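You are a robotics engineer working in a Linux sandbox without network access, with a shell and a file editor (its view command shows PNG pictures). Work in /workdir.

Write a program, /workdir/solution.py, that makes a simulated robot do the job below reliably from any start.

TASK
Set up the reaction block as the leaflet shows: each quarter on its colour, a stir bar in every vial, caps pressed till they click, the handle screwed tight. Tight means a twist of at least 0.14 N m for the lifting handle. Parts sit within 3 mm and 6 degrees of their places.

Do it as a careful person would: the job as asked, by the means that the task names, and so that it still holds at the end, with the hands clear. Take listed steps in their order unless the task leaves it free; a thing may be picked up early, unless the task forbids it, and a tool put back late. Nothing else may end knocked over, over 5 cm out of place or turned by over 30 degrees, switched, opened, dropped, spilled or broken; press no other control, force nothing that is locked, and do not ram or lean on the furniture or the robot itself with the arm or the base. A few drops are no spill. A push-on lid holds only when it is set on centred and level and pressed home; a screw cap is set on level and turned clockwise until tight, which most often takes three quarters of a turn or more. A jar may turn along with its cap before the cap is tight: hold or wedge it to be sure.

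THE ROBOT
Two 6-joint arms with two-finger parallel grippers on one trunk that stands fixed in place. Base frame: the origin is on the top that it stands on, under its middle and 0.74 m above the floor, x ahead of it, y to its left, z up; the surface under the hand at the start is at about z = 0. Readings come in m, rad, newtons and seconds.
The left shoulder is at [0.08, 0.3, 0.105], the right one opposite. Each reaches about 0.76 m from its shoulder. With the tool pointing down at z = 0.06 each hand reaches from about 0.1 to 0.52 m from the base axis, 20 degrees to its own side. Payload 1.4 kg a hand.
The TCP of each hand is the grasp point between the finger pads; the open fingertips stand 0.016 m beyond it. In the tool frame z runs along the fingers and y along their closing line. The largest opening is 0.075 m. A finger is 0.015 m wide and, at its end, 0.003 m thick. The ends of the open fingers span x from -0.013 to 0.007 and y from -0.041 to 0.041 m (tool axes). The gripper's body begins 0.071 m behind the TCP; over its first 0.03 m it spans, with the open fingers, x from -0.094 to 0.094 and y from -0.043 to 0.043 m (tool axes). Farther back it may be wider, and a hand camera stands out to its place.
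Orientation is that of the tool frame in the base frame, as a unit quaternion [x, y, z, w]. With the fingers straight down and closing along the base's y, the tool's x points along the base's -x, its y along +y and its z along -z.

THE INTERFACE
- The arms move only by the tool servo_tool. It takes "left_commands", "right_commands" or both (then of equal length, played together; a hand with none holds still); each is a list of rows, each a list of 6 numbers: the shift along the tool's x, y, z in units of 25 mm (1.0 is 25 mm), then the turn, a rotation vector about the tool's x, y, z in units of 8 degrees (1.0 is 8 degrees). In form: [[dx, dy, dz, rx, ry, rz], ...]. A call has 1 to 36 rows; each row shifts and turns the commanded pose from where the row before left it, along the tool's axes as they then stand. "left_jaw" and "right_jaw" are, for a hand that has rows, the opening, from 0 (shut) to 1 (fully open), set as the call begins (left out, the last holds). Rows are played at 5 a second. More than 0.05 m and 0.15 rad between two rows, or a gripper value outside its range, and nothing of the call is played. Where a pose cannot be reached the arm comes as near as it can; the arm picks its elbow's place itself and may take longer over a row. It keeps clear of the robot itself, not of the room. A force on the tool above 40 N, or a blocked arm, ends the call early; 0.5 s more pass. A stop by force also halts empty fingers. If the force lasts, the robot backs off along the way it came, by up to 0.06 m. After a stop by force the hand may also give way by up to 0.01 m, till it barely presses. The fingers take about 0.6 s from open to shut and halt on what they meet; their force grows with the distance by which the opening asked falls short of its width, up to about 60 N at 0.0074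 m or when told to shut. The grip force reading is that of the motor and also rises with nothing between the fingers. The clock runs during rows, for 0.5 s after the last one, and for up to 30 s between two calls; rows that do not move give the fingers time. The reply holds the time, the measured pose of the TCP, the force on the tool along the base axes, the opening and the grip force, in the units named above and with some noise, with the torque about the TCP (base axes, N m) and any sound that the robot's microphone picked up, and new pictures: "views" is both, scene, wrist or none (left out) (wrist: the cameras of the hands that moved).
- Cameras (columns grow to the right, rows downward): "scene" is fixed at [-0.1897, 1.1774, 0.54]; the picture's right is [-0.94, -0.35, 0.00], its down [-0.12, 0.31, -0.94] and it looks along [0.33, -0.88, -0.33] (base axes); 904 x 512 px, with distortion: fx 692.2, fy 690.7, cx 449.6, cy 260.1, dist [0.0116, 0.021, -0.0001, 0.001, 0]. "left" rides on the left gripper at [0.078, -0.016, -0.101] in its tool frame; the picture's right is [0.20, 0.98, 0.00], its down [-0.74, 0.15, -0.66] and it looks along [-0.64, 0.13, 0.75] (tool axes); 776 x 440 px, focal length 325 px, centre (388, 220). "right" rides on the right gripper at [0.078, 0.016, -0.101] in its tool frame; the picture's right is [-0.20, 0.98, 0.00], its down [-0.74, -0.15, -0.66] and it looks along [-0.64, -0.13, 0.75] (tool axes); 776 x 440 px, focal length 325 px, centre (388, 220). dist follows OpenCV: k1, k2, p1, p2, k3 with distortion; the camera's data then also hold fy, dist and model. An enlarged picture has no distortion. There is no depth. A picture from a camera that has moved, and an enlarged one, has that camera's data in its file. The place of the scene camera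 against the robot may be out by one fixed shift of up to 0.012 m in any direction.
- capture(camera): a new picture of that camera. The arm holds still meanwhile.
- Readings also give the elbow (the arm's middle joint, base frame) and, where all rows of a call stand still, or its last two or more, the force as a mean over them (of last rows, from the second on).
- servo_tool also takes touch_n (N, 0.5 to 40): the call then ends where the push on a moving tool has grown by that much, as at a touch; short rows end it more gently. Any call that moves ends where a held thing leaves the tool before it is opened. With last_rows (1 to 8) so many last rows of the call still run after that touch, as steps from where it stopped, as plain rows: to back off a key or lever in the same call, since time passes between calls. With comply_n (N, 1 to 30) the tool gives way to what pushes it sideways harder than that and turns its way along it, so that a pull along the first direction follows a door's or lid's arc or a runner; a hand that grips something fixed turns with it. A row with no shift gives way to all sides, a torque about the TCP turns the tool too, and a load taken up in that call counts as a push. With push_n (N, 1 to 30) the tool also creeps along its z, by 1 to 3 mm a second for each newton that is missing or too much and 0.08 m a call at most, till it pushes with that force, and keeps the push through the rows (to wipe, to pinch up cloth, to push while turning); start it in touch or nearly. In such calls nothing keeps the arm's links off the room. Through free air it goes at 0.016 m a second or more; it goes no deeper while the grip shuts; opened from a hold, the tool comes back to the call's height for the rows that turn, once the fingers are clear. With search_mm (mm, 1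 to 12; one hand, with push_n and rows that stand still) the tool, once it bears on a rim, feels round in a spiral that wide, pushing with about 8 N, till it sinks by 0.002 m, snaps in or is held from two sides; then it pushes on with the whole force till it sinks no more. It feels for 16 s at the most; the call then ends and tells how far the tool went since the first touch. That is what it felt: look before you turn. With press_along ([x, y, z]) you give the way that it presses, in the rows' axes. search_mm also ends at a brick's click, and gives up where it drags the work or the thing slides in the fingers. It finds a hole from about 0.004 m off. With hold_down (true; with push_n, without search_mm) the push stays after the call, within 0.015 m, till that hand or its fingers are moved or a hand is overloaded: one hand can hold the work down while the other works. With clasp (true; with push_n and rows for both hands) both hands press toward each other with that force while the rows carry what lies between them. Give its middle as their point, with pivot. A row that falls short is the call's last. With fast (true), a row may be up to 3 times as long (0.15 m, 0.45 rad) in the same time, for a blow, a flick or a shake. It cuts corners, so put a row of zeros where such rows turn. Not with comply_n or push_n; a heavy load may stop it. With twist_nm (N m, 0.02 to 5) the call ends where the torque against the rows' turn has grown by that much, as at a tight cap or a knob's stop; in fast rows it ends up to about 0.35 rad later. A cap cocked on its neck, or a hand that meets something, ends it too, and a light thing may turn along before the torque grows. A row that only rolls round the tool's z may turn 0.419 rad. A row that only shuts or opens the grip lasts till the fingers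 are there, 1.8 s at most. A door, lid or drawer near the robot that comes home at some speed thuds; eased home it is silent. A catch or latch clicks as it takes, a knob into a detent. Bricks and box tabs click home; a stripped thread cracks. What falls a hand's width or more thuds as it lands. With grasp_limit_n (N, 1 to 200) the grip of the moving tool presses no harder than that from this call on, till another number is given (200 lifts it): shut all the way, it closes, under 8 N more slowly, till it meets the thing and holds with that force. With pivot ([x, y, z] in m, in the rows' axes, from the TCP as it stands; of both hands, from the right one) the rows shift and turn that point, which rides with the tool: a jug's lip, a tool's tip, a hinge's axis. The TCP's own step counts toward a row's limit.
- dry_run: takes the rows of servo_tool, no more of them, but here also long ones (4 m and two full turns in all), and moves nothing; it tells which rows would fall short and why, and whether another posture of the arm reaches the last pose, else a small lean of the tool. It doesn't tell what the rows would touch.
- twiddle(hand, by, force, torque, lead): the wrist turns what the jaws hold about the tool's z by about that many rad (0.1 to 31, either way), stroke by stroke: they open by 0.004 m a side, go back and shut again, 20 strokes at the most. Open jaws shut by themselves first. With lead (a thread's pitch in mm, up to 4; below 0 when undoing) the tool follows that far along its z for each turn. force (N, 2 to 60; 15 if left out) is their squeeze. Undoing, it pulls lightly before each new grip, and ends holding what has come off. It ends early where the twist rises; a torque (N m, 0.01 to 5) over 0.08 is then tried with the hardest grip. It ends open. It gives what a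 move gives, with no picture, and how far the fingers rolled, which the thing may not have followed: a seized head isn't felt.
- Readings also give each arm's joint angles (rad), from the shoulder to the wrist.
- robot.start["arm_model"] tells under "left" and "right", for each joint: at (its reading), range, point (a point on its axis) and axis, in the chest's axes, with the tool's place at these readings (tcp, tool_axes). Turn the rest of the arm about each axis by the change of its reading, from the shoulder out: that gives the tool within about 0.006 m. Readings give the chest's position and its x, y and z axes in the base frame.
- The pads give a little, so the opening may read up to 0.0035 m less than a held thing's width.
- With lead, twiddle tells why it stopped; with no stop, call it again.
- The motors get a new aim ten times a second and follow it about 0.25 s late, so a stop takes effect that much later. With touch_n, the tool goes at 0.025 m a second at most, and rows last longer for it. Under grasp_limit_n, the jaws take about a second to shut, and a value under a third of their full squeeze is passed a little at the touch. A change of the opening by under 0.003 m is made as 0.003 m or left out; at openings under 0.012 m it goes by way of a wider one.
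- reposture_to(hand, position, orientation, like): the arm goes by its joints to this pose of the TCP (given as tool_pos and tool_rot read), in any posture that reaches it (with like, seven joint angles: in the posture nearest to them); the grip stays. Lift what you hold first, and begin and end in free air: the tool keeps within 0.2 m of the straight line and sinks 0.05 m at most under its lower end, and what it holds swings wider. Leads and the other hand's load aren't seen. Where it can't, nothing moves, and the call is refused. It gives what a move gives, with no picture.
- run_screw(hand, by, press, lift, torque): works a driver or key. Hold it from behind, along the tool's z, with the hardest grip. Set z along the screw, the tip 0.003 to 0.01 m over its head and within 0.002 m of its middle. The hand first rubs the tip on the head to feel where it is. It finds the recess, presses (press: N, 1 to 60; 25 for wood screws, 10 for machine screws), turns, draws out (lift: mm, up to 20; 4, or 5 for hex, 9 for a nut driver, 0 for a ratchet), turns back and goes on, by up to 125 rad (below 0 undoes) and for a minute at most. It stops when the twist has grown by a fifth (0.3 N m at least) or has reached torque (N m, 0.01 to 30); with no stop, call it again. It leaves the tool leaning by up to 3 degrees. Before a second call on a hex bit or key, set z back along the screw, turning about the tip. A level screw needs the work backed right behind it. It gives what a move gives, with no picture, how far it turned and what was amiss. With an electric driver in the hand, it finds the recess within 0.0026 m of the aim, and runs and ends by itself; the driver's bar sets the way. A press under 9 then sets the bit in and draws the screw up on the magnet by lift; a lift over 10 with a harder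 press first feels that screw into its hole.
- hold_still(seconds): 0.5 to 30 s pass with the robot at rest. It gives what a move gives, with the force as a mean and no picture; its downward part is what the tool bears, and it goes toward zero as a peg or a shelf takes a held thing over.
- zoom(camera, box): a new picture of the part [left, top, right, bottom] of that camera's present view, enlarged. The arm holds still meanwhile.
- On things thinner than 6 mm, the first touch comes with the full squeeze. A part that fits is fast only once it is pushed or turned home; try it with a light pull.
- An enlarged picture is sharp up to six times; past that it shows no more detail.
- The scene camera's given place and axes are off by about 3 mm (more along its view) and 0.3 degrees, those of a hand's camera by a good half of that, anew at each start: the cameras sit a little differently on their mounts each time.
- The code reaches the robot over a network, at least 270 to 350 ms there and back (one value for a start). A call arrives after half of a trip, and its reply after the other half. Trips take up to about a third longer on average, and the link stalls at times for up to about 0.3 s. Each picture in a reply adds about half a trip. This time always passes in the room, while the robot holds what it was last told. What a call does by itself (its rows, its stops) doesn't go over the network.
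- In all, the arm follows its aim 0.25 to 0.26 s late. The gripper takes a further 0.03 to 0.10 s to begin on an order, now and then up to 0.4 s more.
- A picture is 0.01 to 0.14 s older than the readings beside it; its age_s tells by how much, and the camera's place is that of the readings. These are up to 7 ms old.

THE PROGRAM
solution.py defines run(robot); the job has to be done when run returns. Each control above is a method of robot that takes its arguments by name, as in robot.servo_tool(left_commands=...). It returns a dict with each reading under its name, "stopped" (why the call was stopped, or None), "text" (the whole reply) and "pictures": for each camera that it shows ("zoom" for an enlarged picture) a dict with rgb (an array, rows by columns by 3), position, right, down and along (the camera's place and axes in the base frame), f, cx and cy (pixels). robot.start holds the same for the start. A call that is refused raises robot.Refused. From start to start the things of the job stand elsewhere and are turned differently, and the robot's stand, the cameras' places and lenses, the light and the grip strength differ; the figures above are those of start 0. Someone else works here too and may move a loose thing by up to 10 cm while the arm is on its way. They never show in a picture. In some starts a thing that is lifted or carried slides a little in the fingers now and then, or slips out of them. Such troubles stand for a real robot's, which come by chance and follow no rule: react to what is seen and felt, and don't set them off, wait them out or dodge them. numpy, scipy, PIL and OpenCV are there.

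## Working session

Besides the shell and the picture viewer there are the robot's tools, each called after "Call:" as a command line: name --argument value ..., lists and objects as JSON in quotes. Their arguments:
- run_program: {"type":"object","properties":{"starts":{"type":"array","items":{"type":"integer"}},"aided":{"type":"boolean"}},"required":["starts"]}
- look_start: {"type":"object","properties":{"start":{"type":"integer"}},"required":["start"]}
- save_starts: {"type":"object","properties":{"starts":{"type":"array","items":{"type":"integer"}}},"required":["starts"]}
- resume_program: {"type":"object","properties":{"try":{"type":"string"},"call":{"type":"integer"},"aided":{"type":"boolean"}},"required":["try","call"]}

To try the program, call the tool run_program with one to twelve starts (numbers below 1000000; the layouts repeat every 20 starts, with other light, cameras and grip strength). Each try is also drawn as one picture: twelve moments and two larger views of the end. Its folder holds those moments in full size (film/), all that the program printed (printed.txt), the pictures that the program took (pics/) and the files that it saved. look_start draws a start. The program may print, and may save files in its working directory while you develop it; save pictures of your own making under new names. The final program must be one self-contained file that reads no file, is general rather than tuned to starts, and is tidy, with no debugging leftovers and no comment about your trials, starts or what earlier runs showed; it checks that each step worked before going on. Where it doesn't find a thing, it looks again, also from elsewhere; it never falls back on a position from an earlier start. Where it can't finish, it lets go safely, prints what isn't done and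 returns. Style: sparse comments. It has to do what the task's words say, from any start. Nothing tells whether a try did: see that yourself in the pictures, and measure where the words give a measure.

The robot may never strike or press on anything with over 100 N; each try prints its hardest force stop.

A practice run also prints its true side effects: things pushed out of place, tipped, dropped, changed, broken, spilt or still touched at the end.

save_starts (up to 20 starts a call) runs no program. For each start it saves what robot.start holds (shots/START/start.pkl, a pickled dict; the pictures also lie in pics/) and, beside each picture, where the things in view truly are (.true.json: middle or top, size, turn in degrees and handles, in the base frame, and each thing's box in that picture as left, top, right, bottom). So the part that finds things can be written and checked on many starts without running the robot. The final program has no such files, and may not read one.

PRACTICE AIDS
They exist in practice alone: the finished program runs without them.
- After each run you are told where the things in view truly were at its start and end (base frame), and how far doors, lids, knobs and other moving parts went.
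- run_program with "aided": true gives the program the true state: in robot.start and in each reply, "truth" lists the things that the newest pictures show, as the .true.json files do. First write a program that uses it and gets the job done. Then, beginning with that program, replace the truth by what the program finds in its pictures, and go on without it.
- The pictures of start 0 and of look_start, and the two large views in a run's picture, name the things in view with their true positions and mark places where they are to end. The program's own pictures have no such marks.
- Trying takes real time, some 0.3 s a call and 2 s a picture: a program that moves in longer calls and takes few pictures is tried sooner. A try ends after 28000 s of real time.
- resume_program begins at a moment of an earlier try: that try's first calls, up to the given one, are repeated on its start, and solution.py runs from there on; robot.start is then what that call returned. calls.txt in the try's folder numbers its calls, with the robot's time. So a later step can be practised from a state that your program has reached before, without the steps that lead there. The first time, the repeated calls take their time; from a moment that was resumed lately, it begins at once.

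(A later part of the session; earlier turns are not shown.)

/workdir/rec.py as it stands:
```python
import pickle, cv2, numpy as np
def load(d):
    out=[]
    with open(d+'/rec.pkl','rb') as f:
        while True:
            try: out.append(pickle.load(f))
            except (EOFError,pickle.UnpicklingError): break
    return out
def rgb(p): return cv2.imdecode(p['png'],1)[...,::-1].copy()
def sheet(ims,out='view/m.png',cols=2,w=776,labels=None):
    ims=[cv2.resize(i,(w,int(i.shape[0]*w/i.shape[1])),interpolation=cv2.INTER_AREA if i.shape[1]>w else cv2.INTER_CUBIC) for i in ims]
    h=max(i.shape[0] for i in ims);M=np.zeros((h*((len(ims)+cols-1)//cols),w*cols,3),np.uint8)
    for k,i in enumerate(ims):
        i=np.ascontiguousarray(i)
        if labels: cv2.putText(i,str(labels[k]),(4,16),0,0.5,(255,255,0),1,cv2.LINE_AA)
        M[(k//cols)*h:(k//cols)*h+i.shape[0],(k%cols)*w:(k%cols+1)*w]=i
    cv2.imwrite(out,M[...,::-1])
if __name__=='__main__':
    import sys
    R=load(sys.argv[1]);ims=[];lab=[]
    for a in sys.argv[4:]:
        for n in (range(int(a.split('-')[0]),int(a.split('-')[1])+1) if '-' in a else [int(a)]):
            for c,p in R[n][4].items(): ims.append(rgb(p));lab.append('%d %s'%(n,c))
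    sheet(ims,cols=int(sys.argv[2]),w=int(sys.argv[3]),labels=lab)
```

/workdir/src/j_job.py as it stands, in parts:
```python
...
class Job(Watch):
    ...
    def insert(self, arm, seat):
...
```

View /workdir/view/a.png

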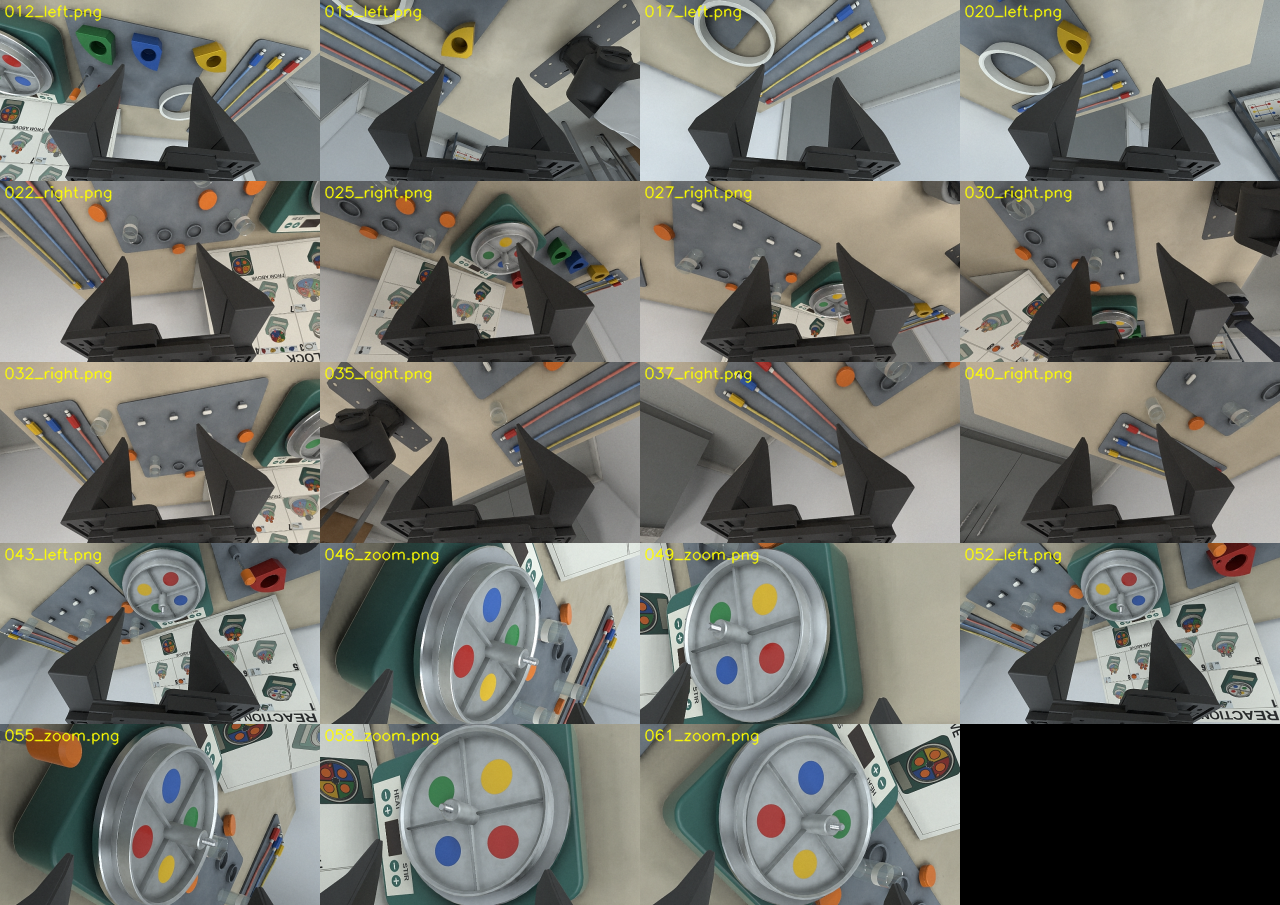

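View /workdir/view/b.png

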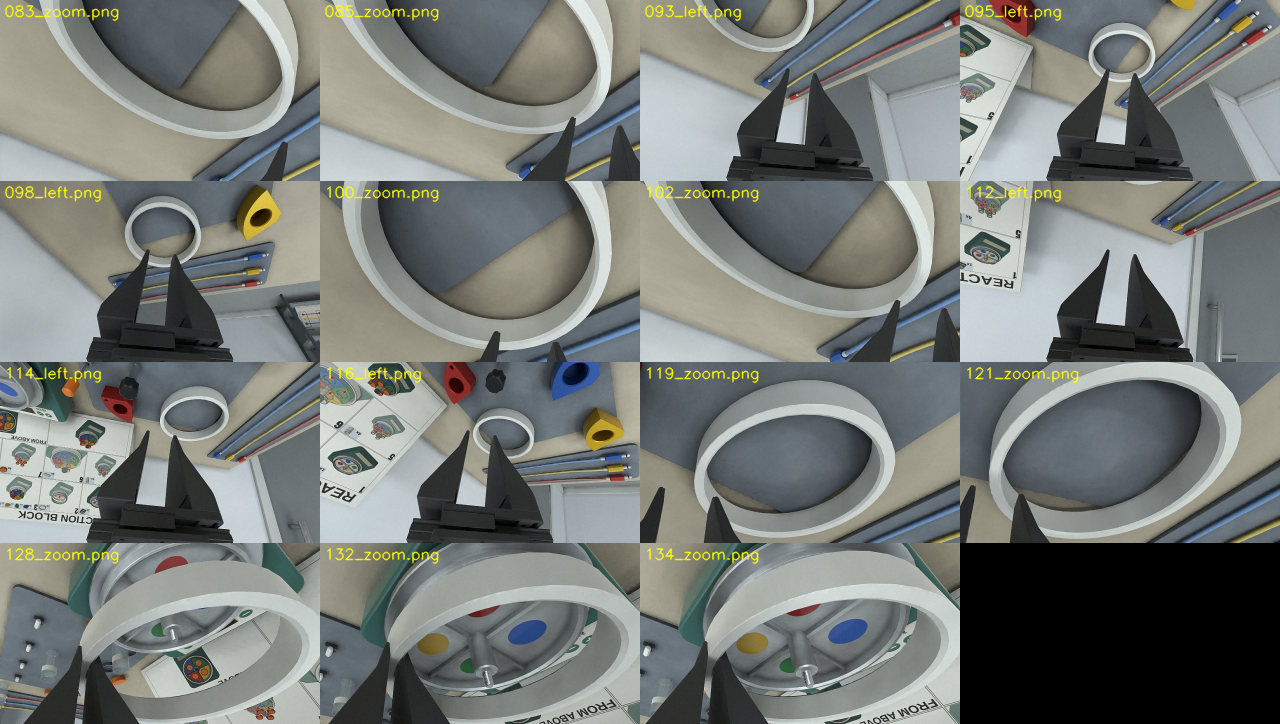

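View /workdir/view/c.png

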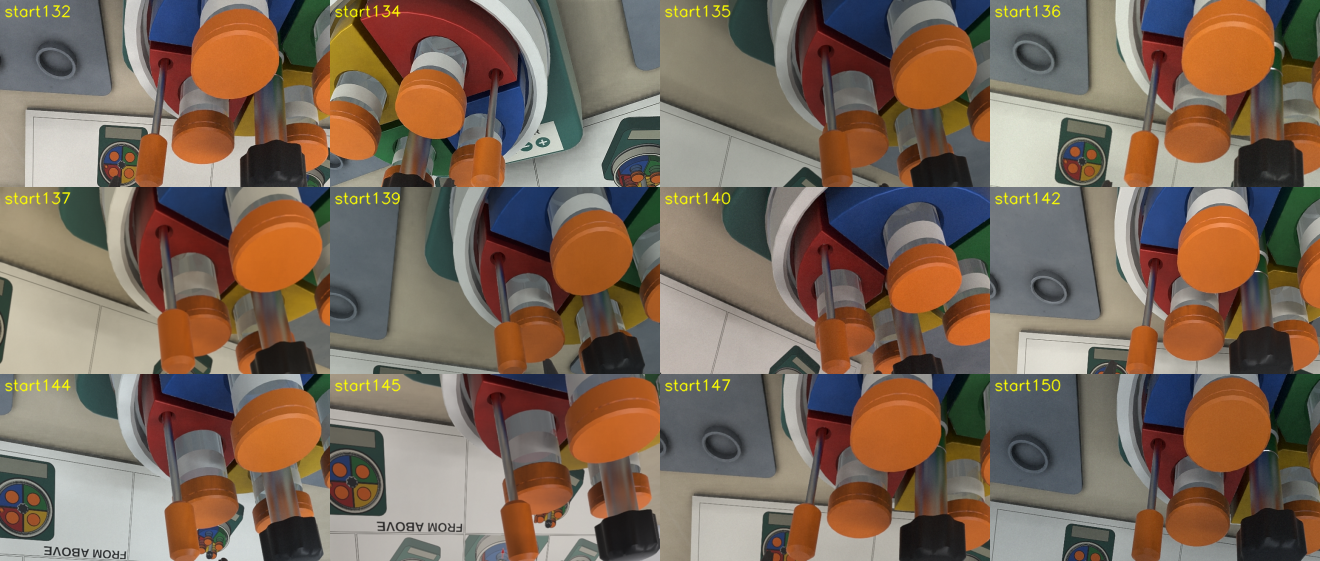

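```bash
cd /workdir && python3 dev/barpics.py 028 134,0.387,0.013 139,0.242,-0.037 150,0.338,0.174; cp view/m.png view/a.png
for s in "134 232 252" "139 84 103" "150 98 118"; do set -- $s; echo "== $1"; sed -n "$2,$3p" runs/028_start$1/calls.txt | awk '{printf "%s %s %s | ", $1,$2,$4}'; echo; ls runs/028_start$1/pics/*.png | xargs -n1 basename | sort -n | grep -E "left|right" | tail -n +18 | tr '\n' ' '; echo; done
```

```text
134 [('432', 1001, np.float64(0.31)), ('434', 974, np.float64(0.3)), ('435', 974, np.float64(0.3)), ('442', 936, np.float64(0.3)), ('455', 942, np.float64(0.3)), ('457', 928, np.float64(0.3)), ('459', 912, np.float64(0.3)), ('460', 912, np.float64(0.3)), ('468', 892, np.float64(0.3)), ('517', 809, np.float64(0.3)), ('539', 807, np.float64(0.3)), ('564', 1044, np.float64(0.34))]
139 [('507', 1008, np.float64(0.34)), ('532', 942, np.float64(0.34)), ('557', 998, np.float64(0.35)), ('575', 828, np.float64(0.3))]
150 [('508', 812, np.float64(0.29)), ('535', 804, np.float64(0.29)), ('562', 994, np.float64(0.33))]
== 134
232 448.7 servo_tool | 233 450.0 servo_tool | 234 452.0 servo_tool | 235 452.3 zoom | 236 456.4 servo_tool | 237 456.7 zoom | 238 458.5 servo_tool | 239 460.1 servo_tool | 240 461.7 servo_tool | 241 463.6 servo_tool | 242 466.0 servo_tool | 243 467.2 servo_tool | 244 469.5 servo_tool | 245 469.8 capture | 246 472.5 servo_tool | 247 472.9 capture | 248 475.8 servo_tool | 249 476.1 capture | 250 482.1 servo_tool | 251 482.4 zoom | 252 484.8 servo_tool | 
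040_right.png 043_left.png 052_left.png 068_right.png 093_left.png 095_left.png 098_left.png 112_left.png 114_left.png 116_left.png 283_left.png 285_left.png 288_left.png 
== 139
84 212.3 zoom | 85 216.4 servo_tool | 86 216.8 zoom | 87 218.9 servo_tool | 88 219.3 zoom | 89 221.3 servo_tool | 90 223.0 servo_tool | 91 224.5 servo_tool | 92 226.4 servo_tool | 93 228.7 servo_tool | 94 230.0 servo_tool | 95 232.4 servo_tool | 96 232.8 capture | 97 235.5 servo_tool | 98 235.9 capture | 99 239.7 servo_tool | 100 240.0 capture | 101 254.2 servo_tool | 102 254.6 zoom | 103 258.6 servo_tool | 
042_right.png 045_left.png 062_right.png 122_left.png 124_left.png 126_left.png 
== 150
98 228.9 servo_tool | 99 231.0 servo_tool | 100 231.3 zoom | 101 235.2 servo_tool | 102 235.6 zoom | 103 237.8 servo_tool | 104 238.2 zoom | 105 239.9 servo_tool | 106 241.8 servo_tool | 107 243.2 servo_tool | 108 245.3 servo_tool | 109 246.6 servo_tool | 110 249.0 servo_tool | 111 249.3 capture | 112 251.6 servo_tool | 113 252.0 capture | 114 254.9 servo_tool | 115 255.2 capture | 116 273.7 servo_tool | 117 274.0 zoom | 118 275.6 servo_tool | 
040_right.png 042_left.png 060_right.png 137_left.png 139_left.png 142_left.png 
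```

View /workdir/view/a.png

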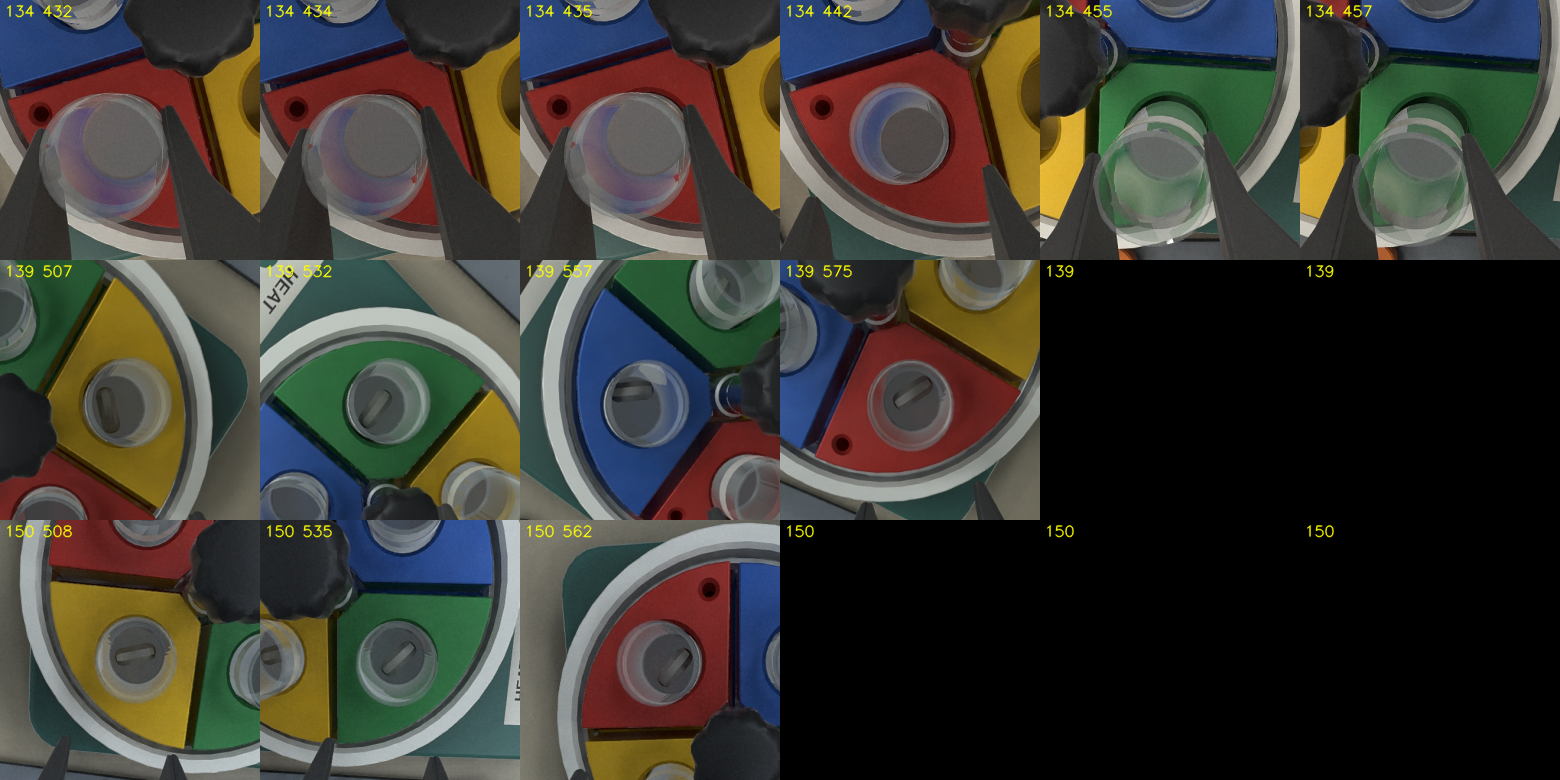

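```bash
cd /workdir && python3 - <<'E'
import sys,glob,cv2,json
sys.path.insert(0,'/workdir')
import rec
num=lambda f:int(f.split('/')[-1].split('_')[0])
def pics(s): return sorted(glob.glob('/workdir/runs/028_start%d/pics/*.png'%s),key=num)
ims,names=[],[]
for s,lo,hi in ((134,510,600),(150,560,600)):
    for f in pics(s):
        j=json.load(open(f[:-4]+'.json'))
        if lo<=num(f)<=hi and j['position'][2]>0.265 and j['along'][2]<-0.9:
            ims.append(cv2.imread(f)[...,::-1]); names.append('%d %d'%(s,num(f)))
print(names)
rec.sheet(ims,'/workdir/view/a.png',3,440,names)
ims,names=[],[]
for s,lo,hi in ((134,272,292),(139,108,132),(150,124,146)):
    fs=[f for f in pics(s) if lo<=num(f)<=hi][:6]
    for f in fs: ims.append(cv2.imread(f)[...,::-1]); names.append('%d %d'%(s,num(f)))
    for k in range(6-len(fs)): ims.append(ims[-1]*0); names.append('')
rec.sheet(ims,'/workdir/view/b.png',6,260,names)
E
```

```text
['134 511', '134 517', '134 529', '134 532', '134 539', '134 564', '134 575', '134 577', '134 579', '150 562', '150 588']
```

View /workdir/view/a.png

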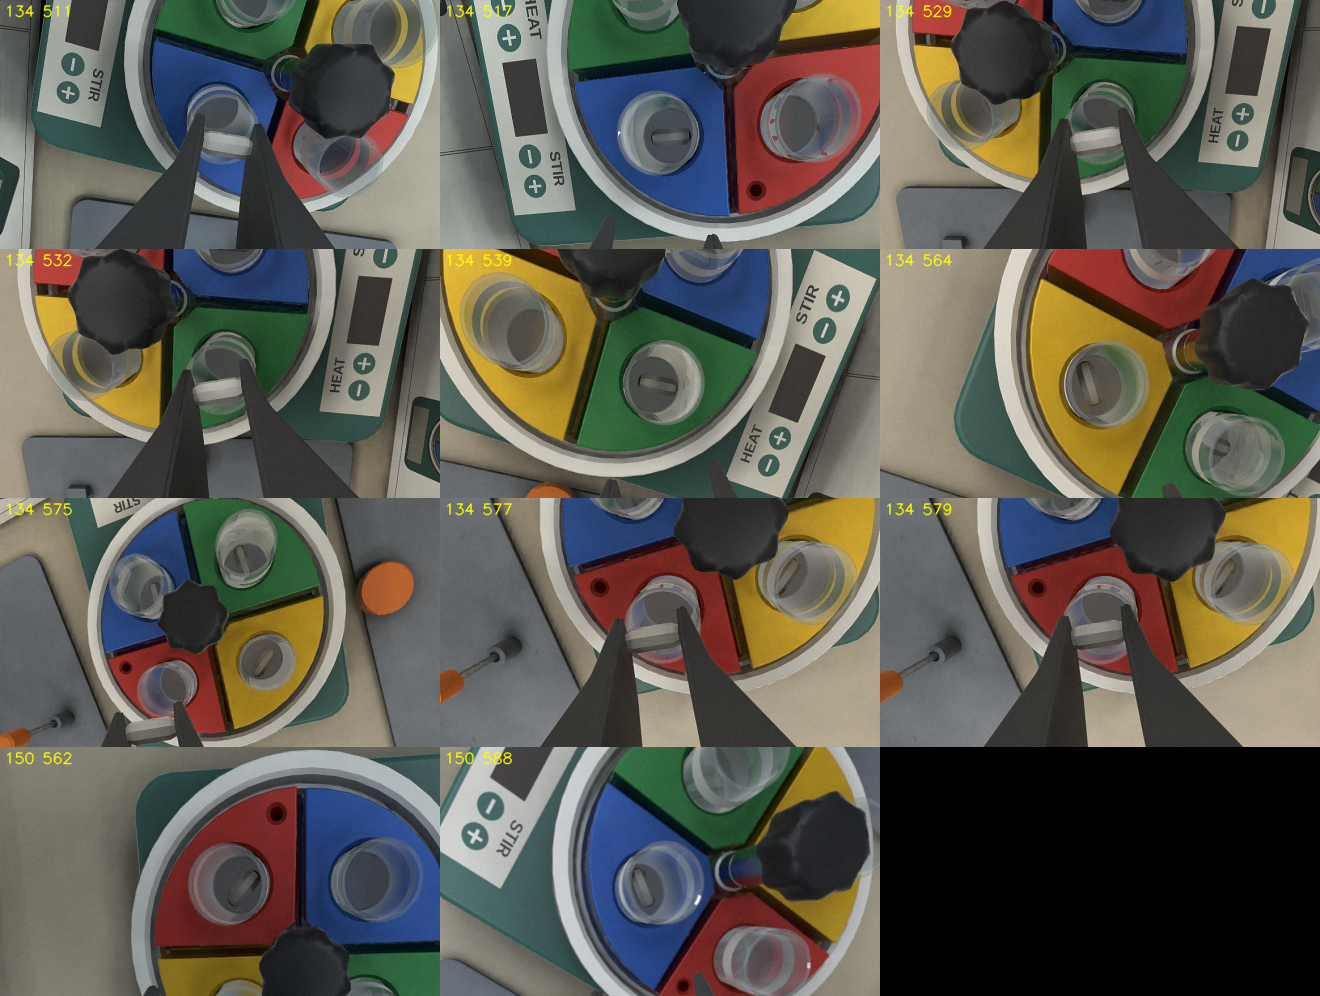

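View /workdir/view/b.png

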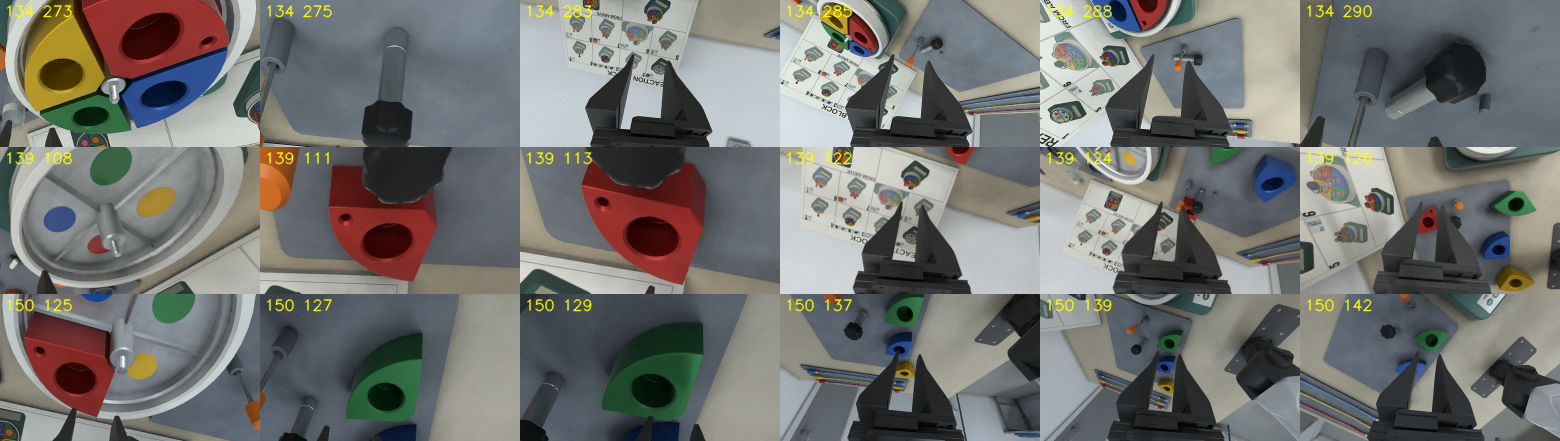

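```bash
cd /workdir && python3 - <<'E'
import sys,glob,cv2,numpy as np
sys.path.insert(0,'/workdir')
import rec
num=lambda f:int(f.split('/')[-1].split('_')[0])
ims,names=[],[]
for d in sorted(glob.glob('/workdir/runs/028_start*')):
    fs=sorted(glob.glob(d+'/pics/*_zoom.png'),key=num)[-7:]
    import json
    def score(f):
        j=json.load(open(f[:-4]+'.json')); im=cv2.imread(f); h=cv2.cvtColor(im,cv2.COLOR_BGR2HSV)
        m=((h[...,0]>7)&(h[...,0]<17)&(h[...,1]>130)&(h[...,2]>90)).astype(np.uint8)
        m=cv2.morphologyEx(m,cv2.MORPH_OPEN,np.ones((9,9)))
        n,_,st,_=cv2.connectedComponentsWithStats(m)
        return (st[1:,4]>500).sum()-j['f']*1e-4
    f=max(fs,key=score)
    ims.append(cv2.imread(f)[...,::-1]); names.append(d.split('_')[-1]+' %d'%num(f))
rec.sheet(ims,'/workdir/view/c.png',4,360,names)
E
cmp solution.py runs/028_start150/solution.py && echo same; grep -nE "(^|\s)# " solution.py | cut -c1-170 | head -40; grep -niE "trial|earlier run|start [0-9]|debug|todo" solution.py | head; sed -n 1,22p solution.py; sed -n '/^def run/,$p' solution.py
```

```text
same
19:# Arm joints: azimuth, shoulder, elbow, wrist pitch, wrist yaw, roll.
717:# Doubt about each joint's zero, its sag under gravity and its play, and about the camera's mount.
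1459:# Places from which each hand looks over the table: radius, azimuth, height, tilt, roll.
1771:            # From a hand that is nearly level the camera looks over the holder.
2203:            # The fingertips have met the ground, so the part lies higher than it seemed.
2226:            # The fingertips are spread in the vial's mouth and would lift it.
"""Sets up the reaction block: ring, quarters, handle, vials, stir bars, caps and probe, in the leaflet's order.

The hand cameras find the parts and measure the arms' errors against the holder. Each part is measured again before
it is taken, in the hand over its seat, and once it is let go.
"""
import contextlib
import copy
import functools
import itertools

import cv2
import numpy as np
from scipy.optimize import least_squares
from scipy.spatial.transform import Rotation

DEG = np.pi / 180
EX, EY, EZ = np.eye(3)

# Arm joints: azimuth, shoulder, elbow, wrist pitch, wrist yaw, roll.
SHOULDER = (0.02, 0.1051)
UPPER, FORE, WRIST, TOOL = 0.264, (0.245, 0.06), 0.074, np.array([0.044, 0, 0.1663])
LOW = np.array([-2.5, -1.2, 0.72, -1.5, -1.45, -2.05])
def run(robot):
    job = Job(robot)
    try:
        job.work()
    except Exception as reason:
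        print(f"Stopped: {reason}. Not done: {', '.join(job.undone()) or 'any of the steps'}.")
    job.stand_down()
```

View /workdir/view/c.png

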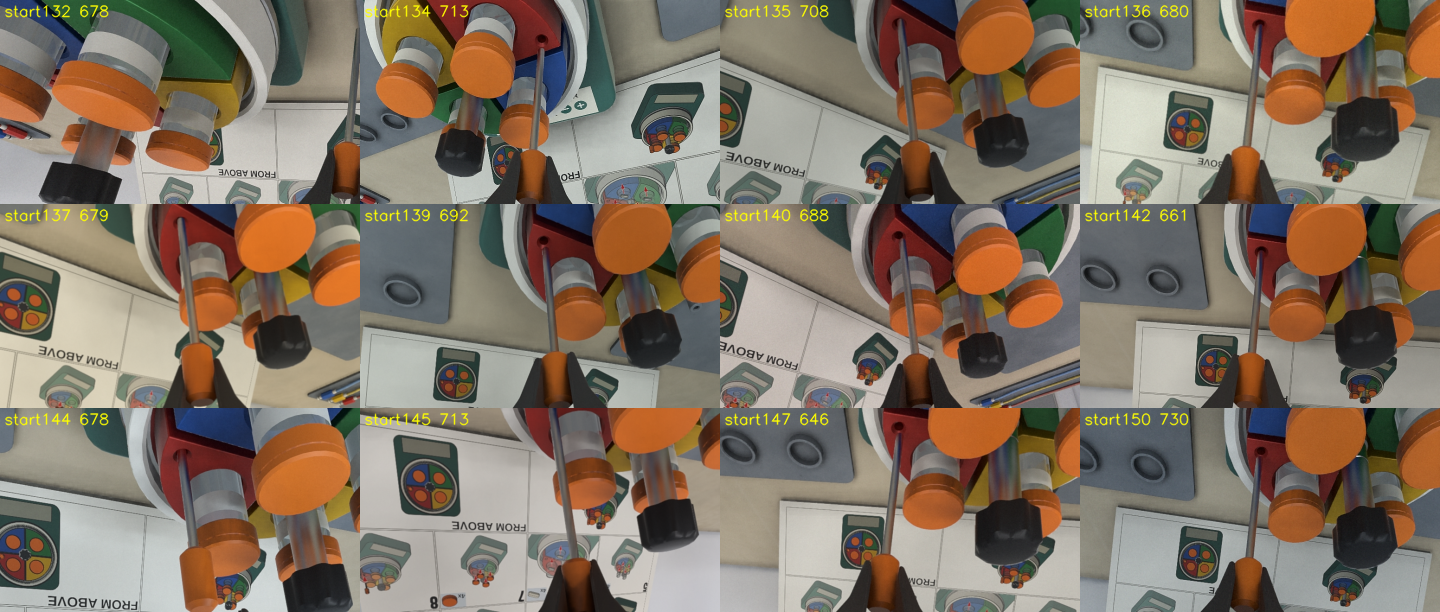

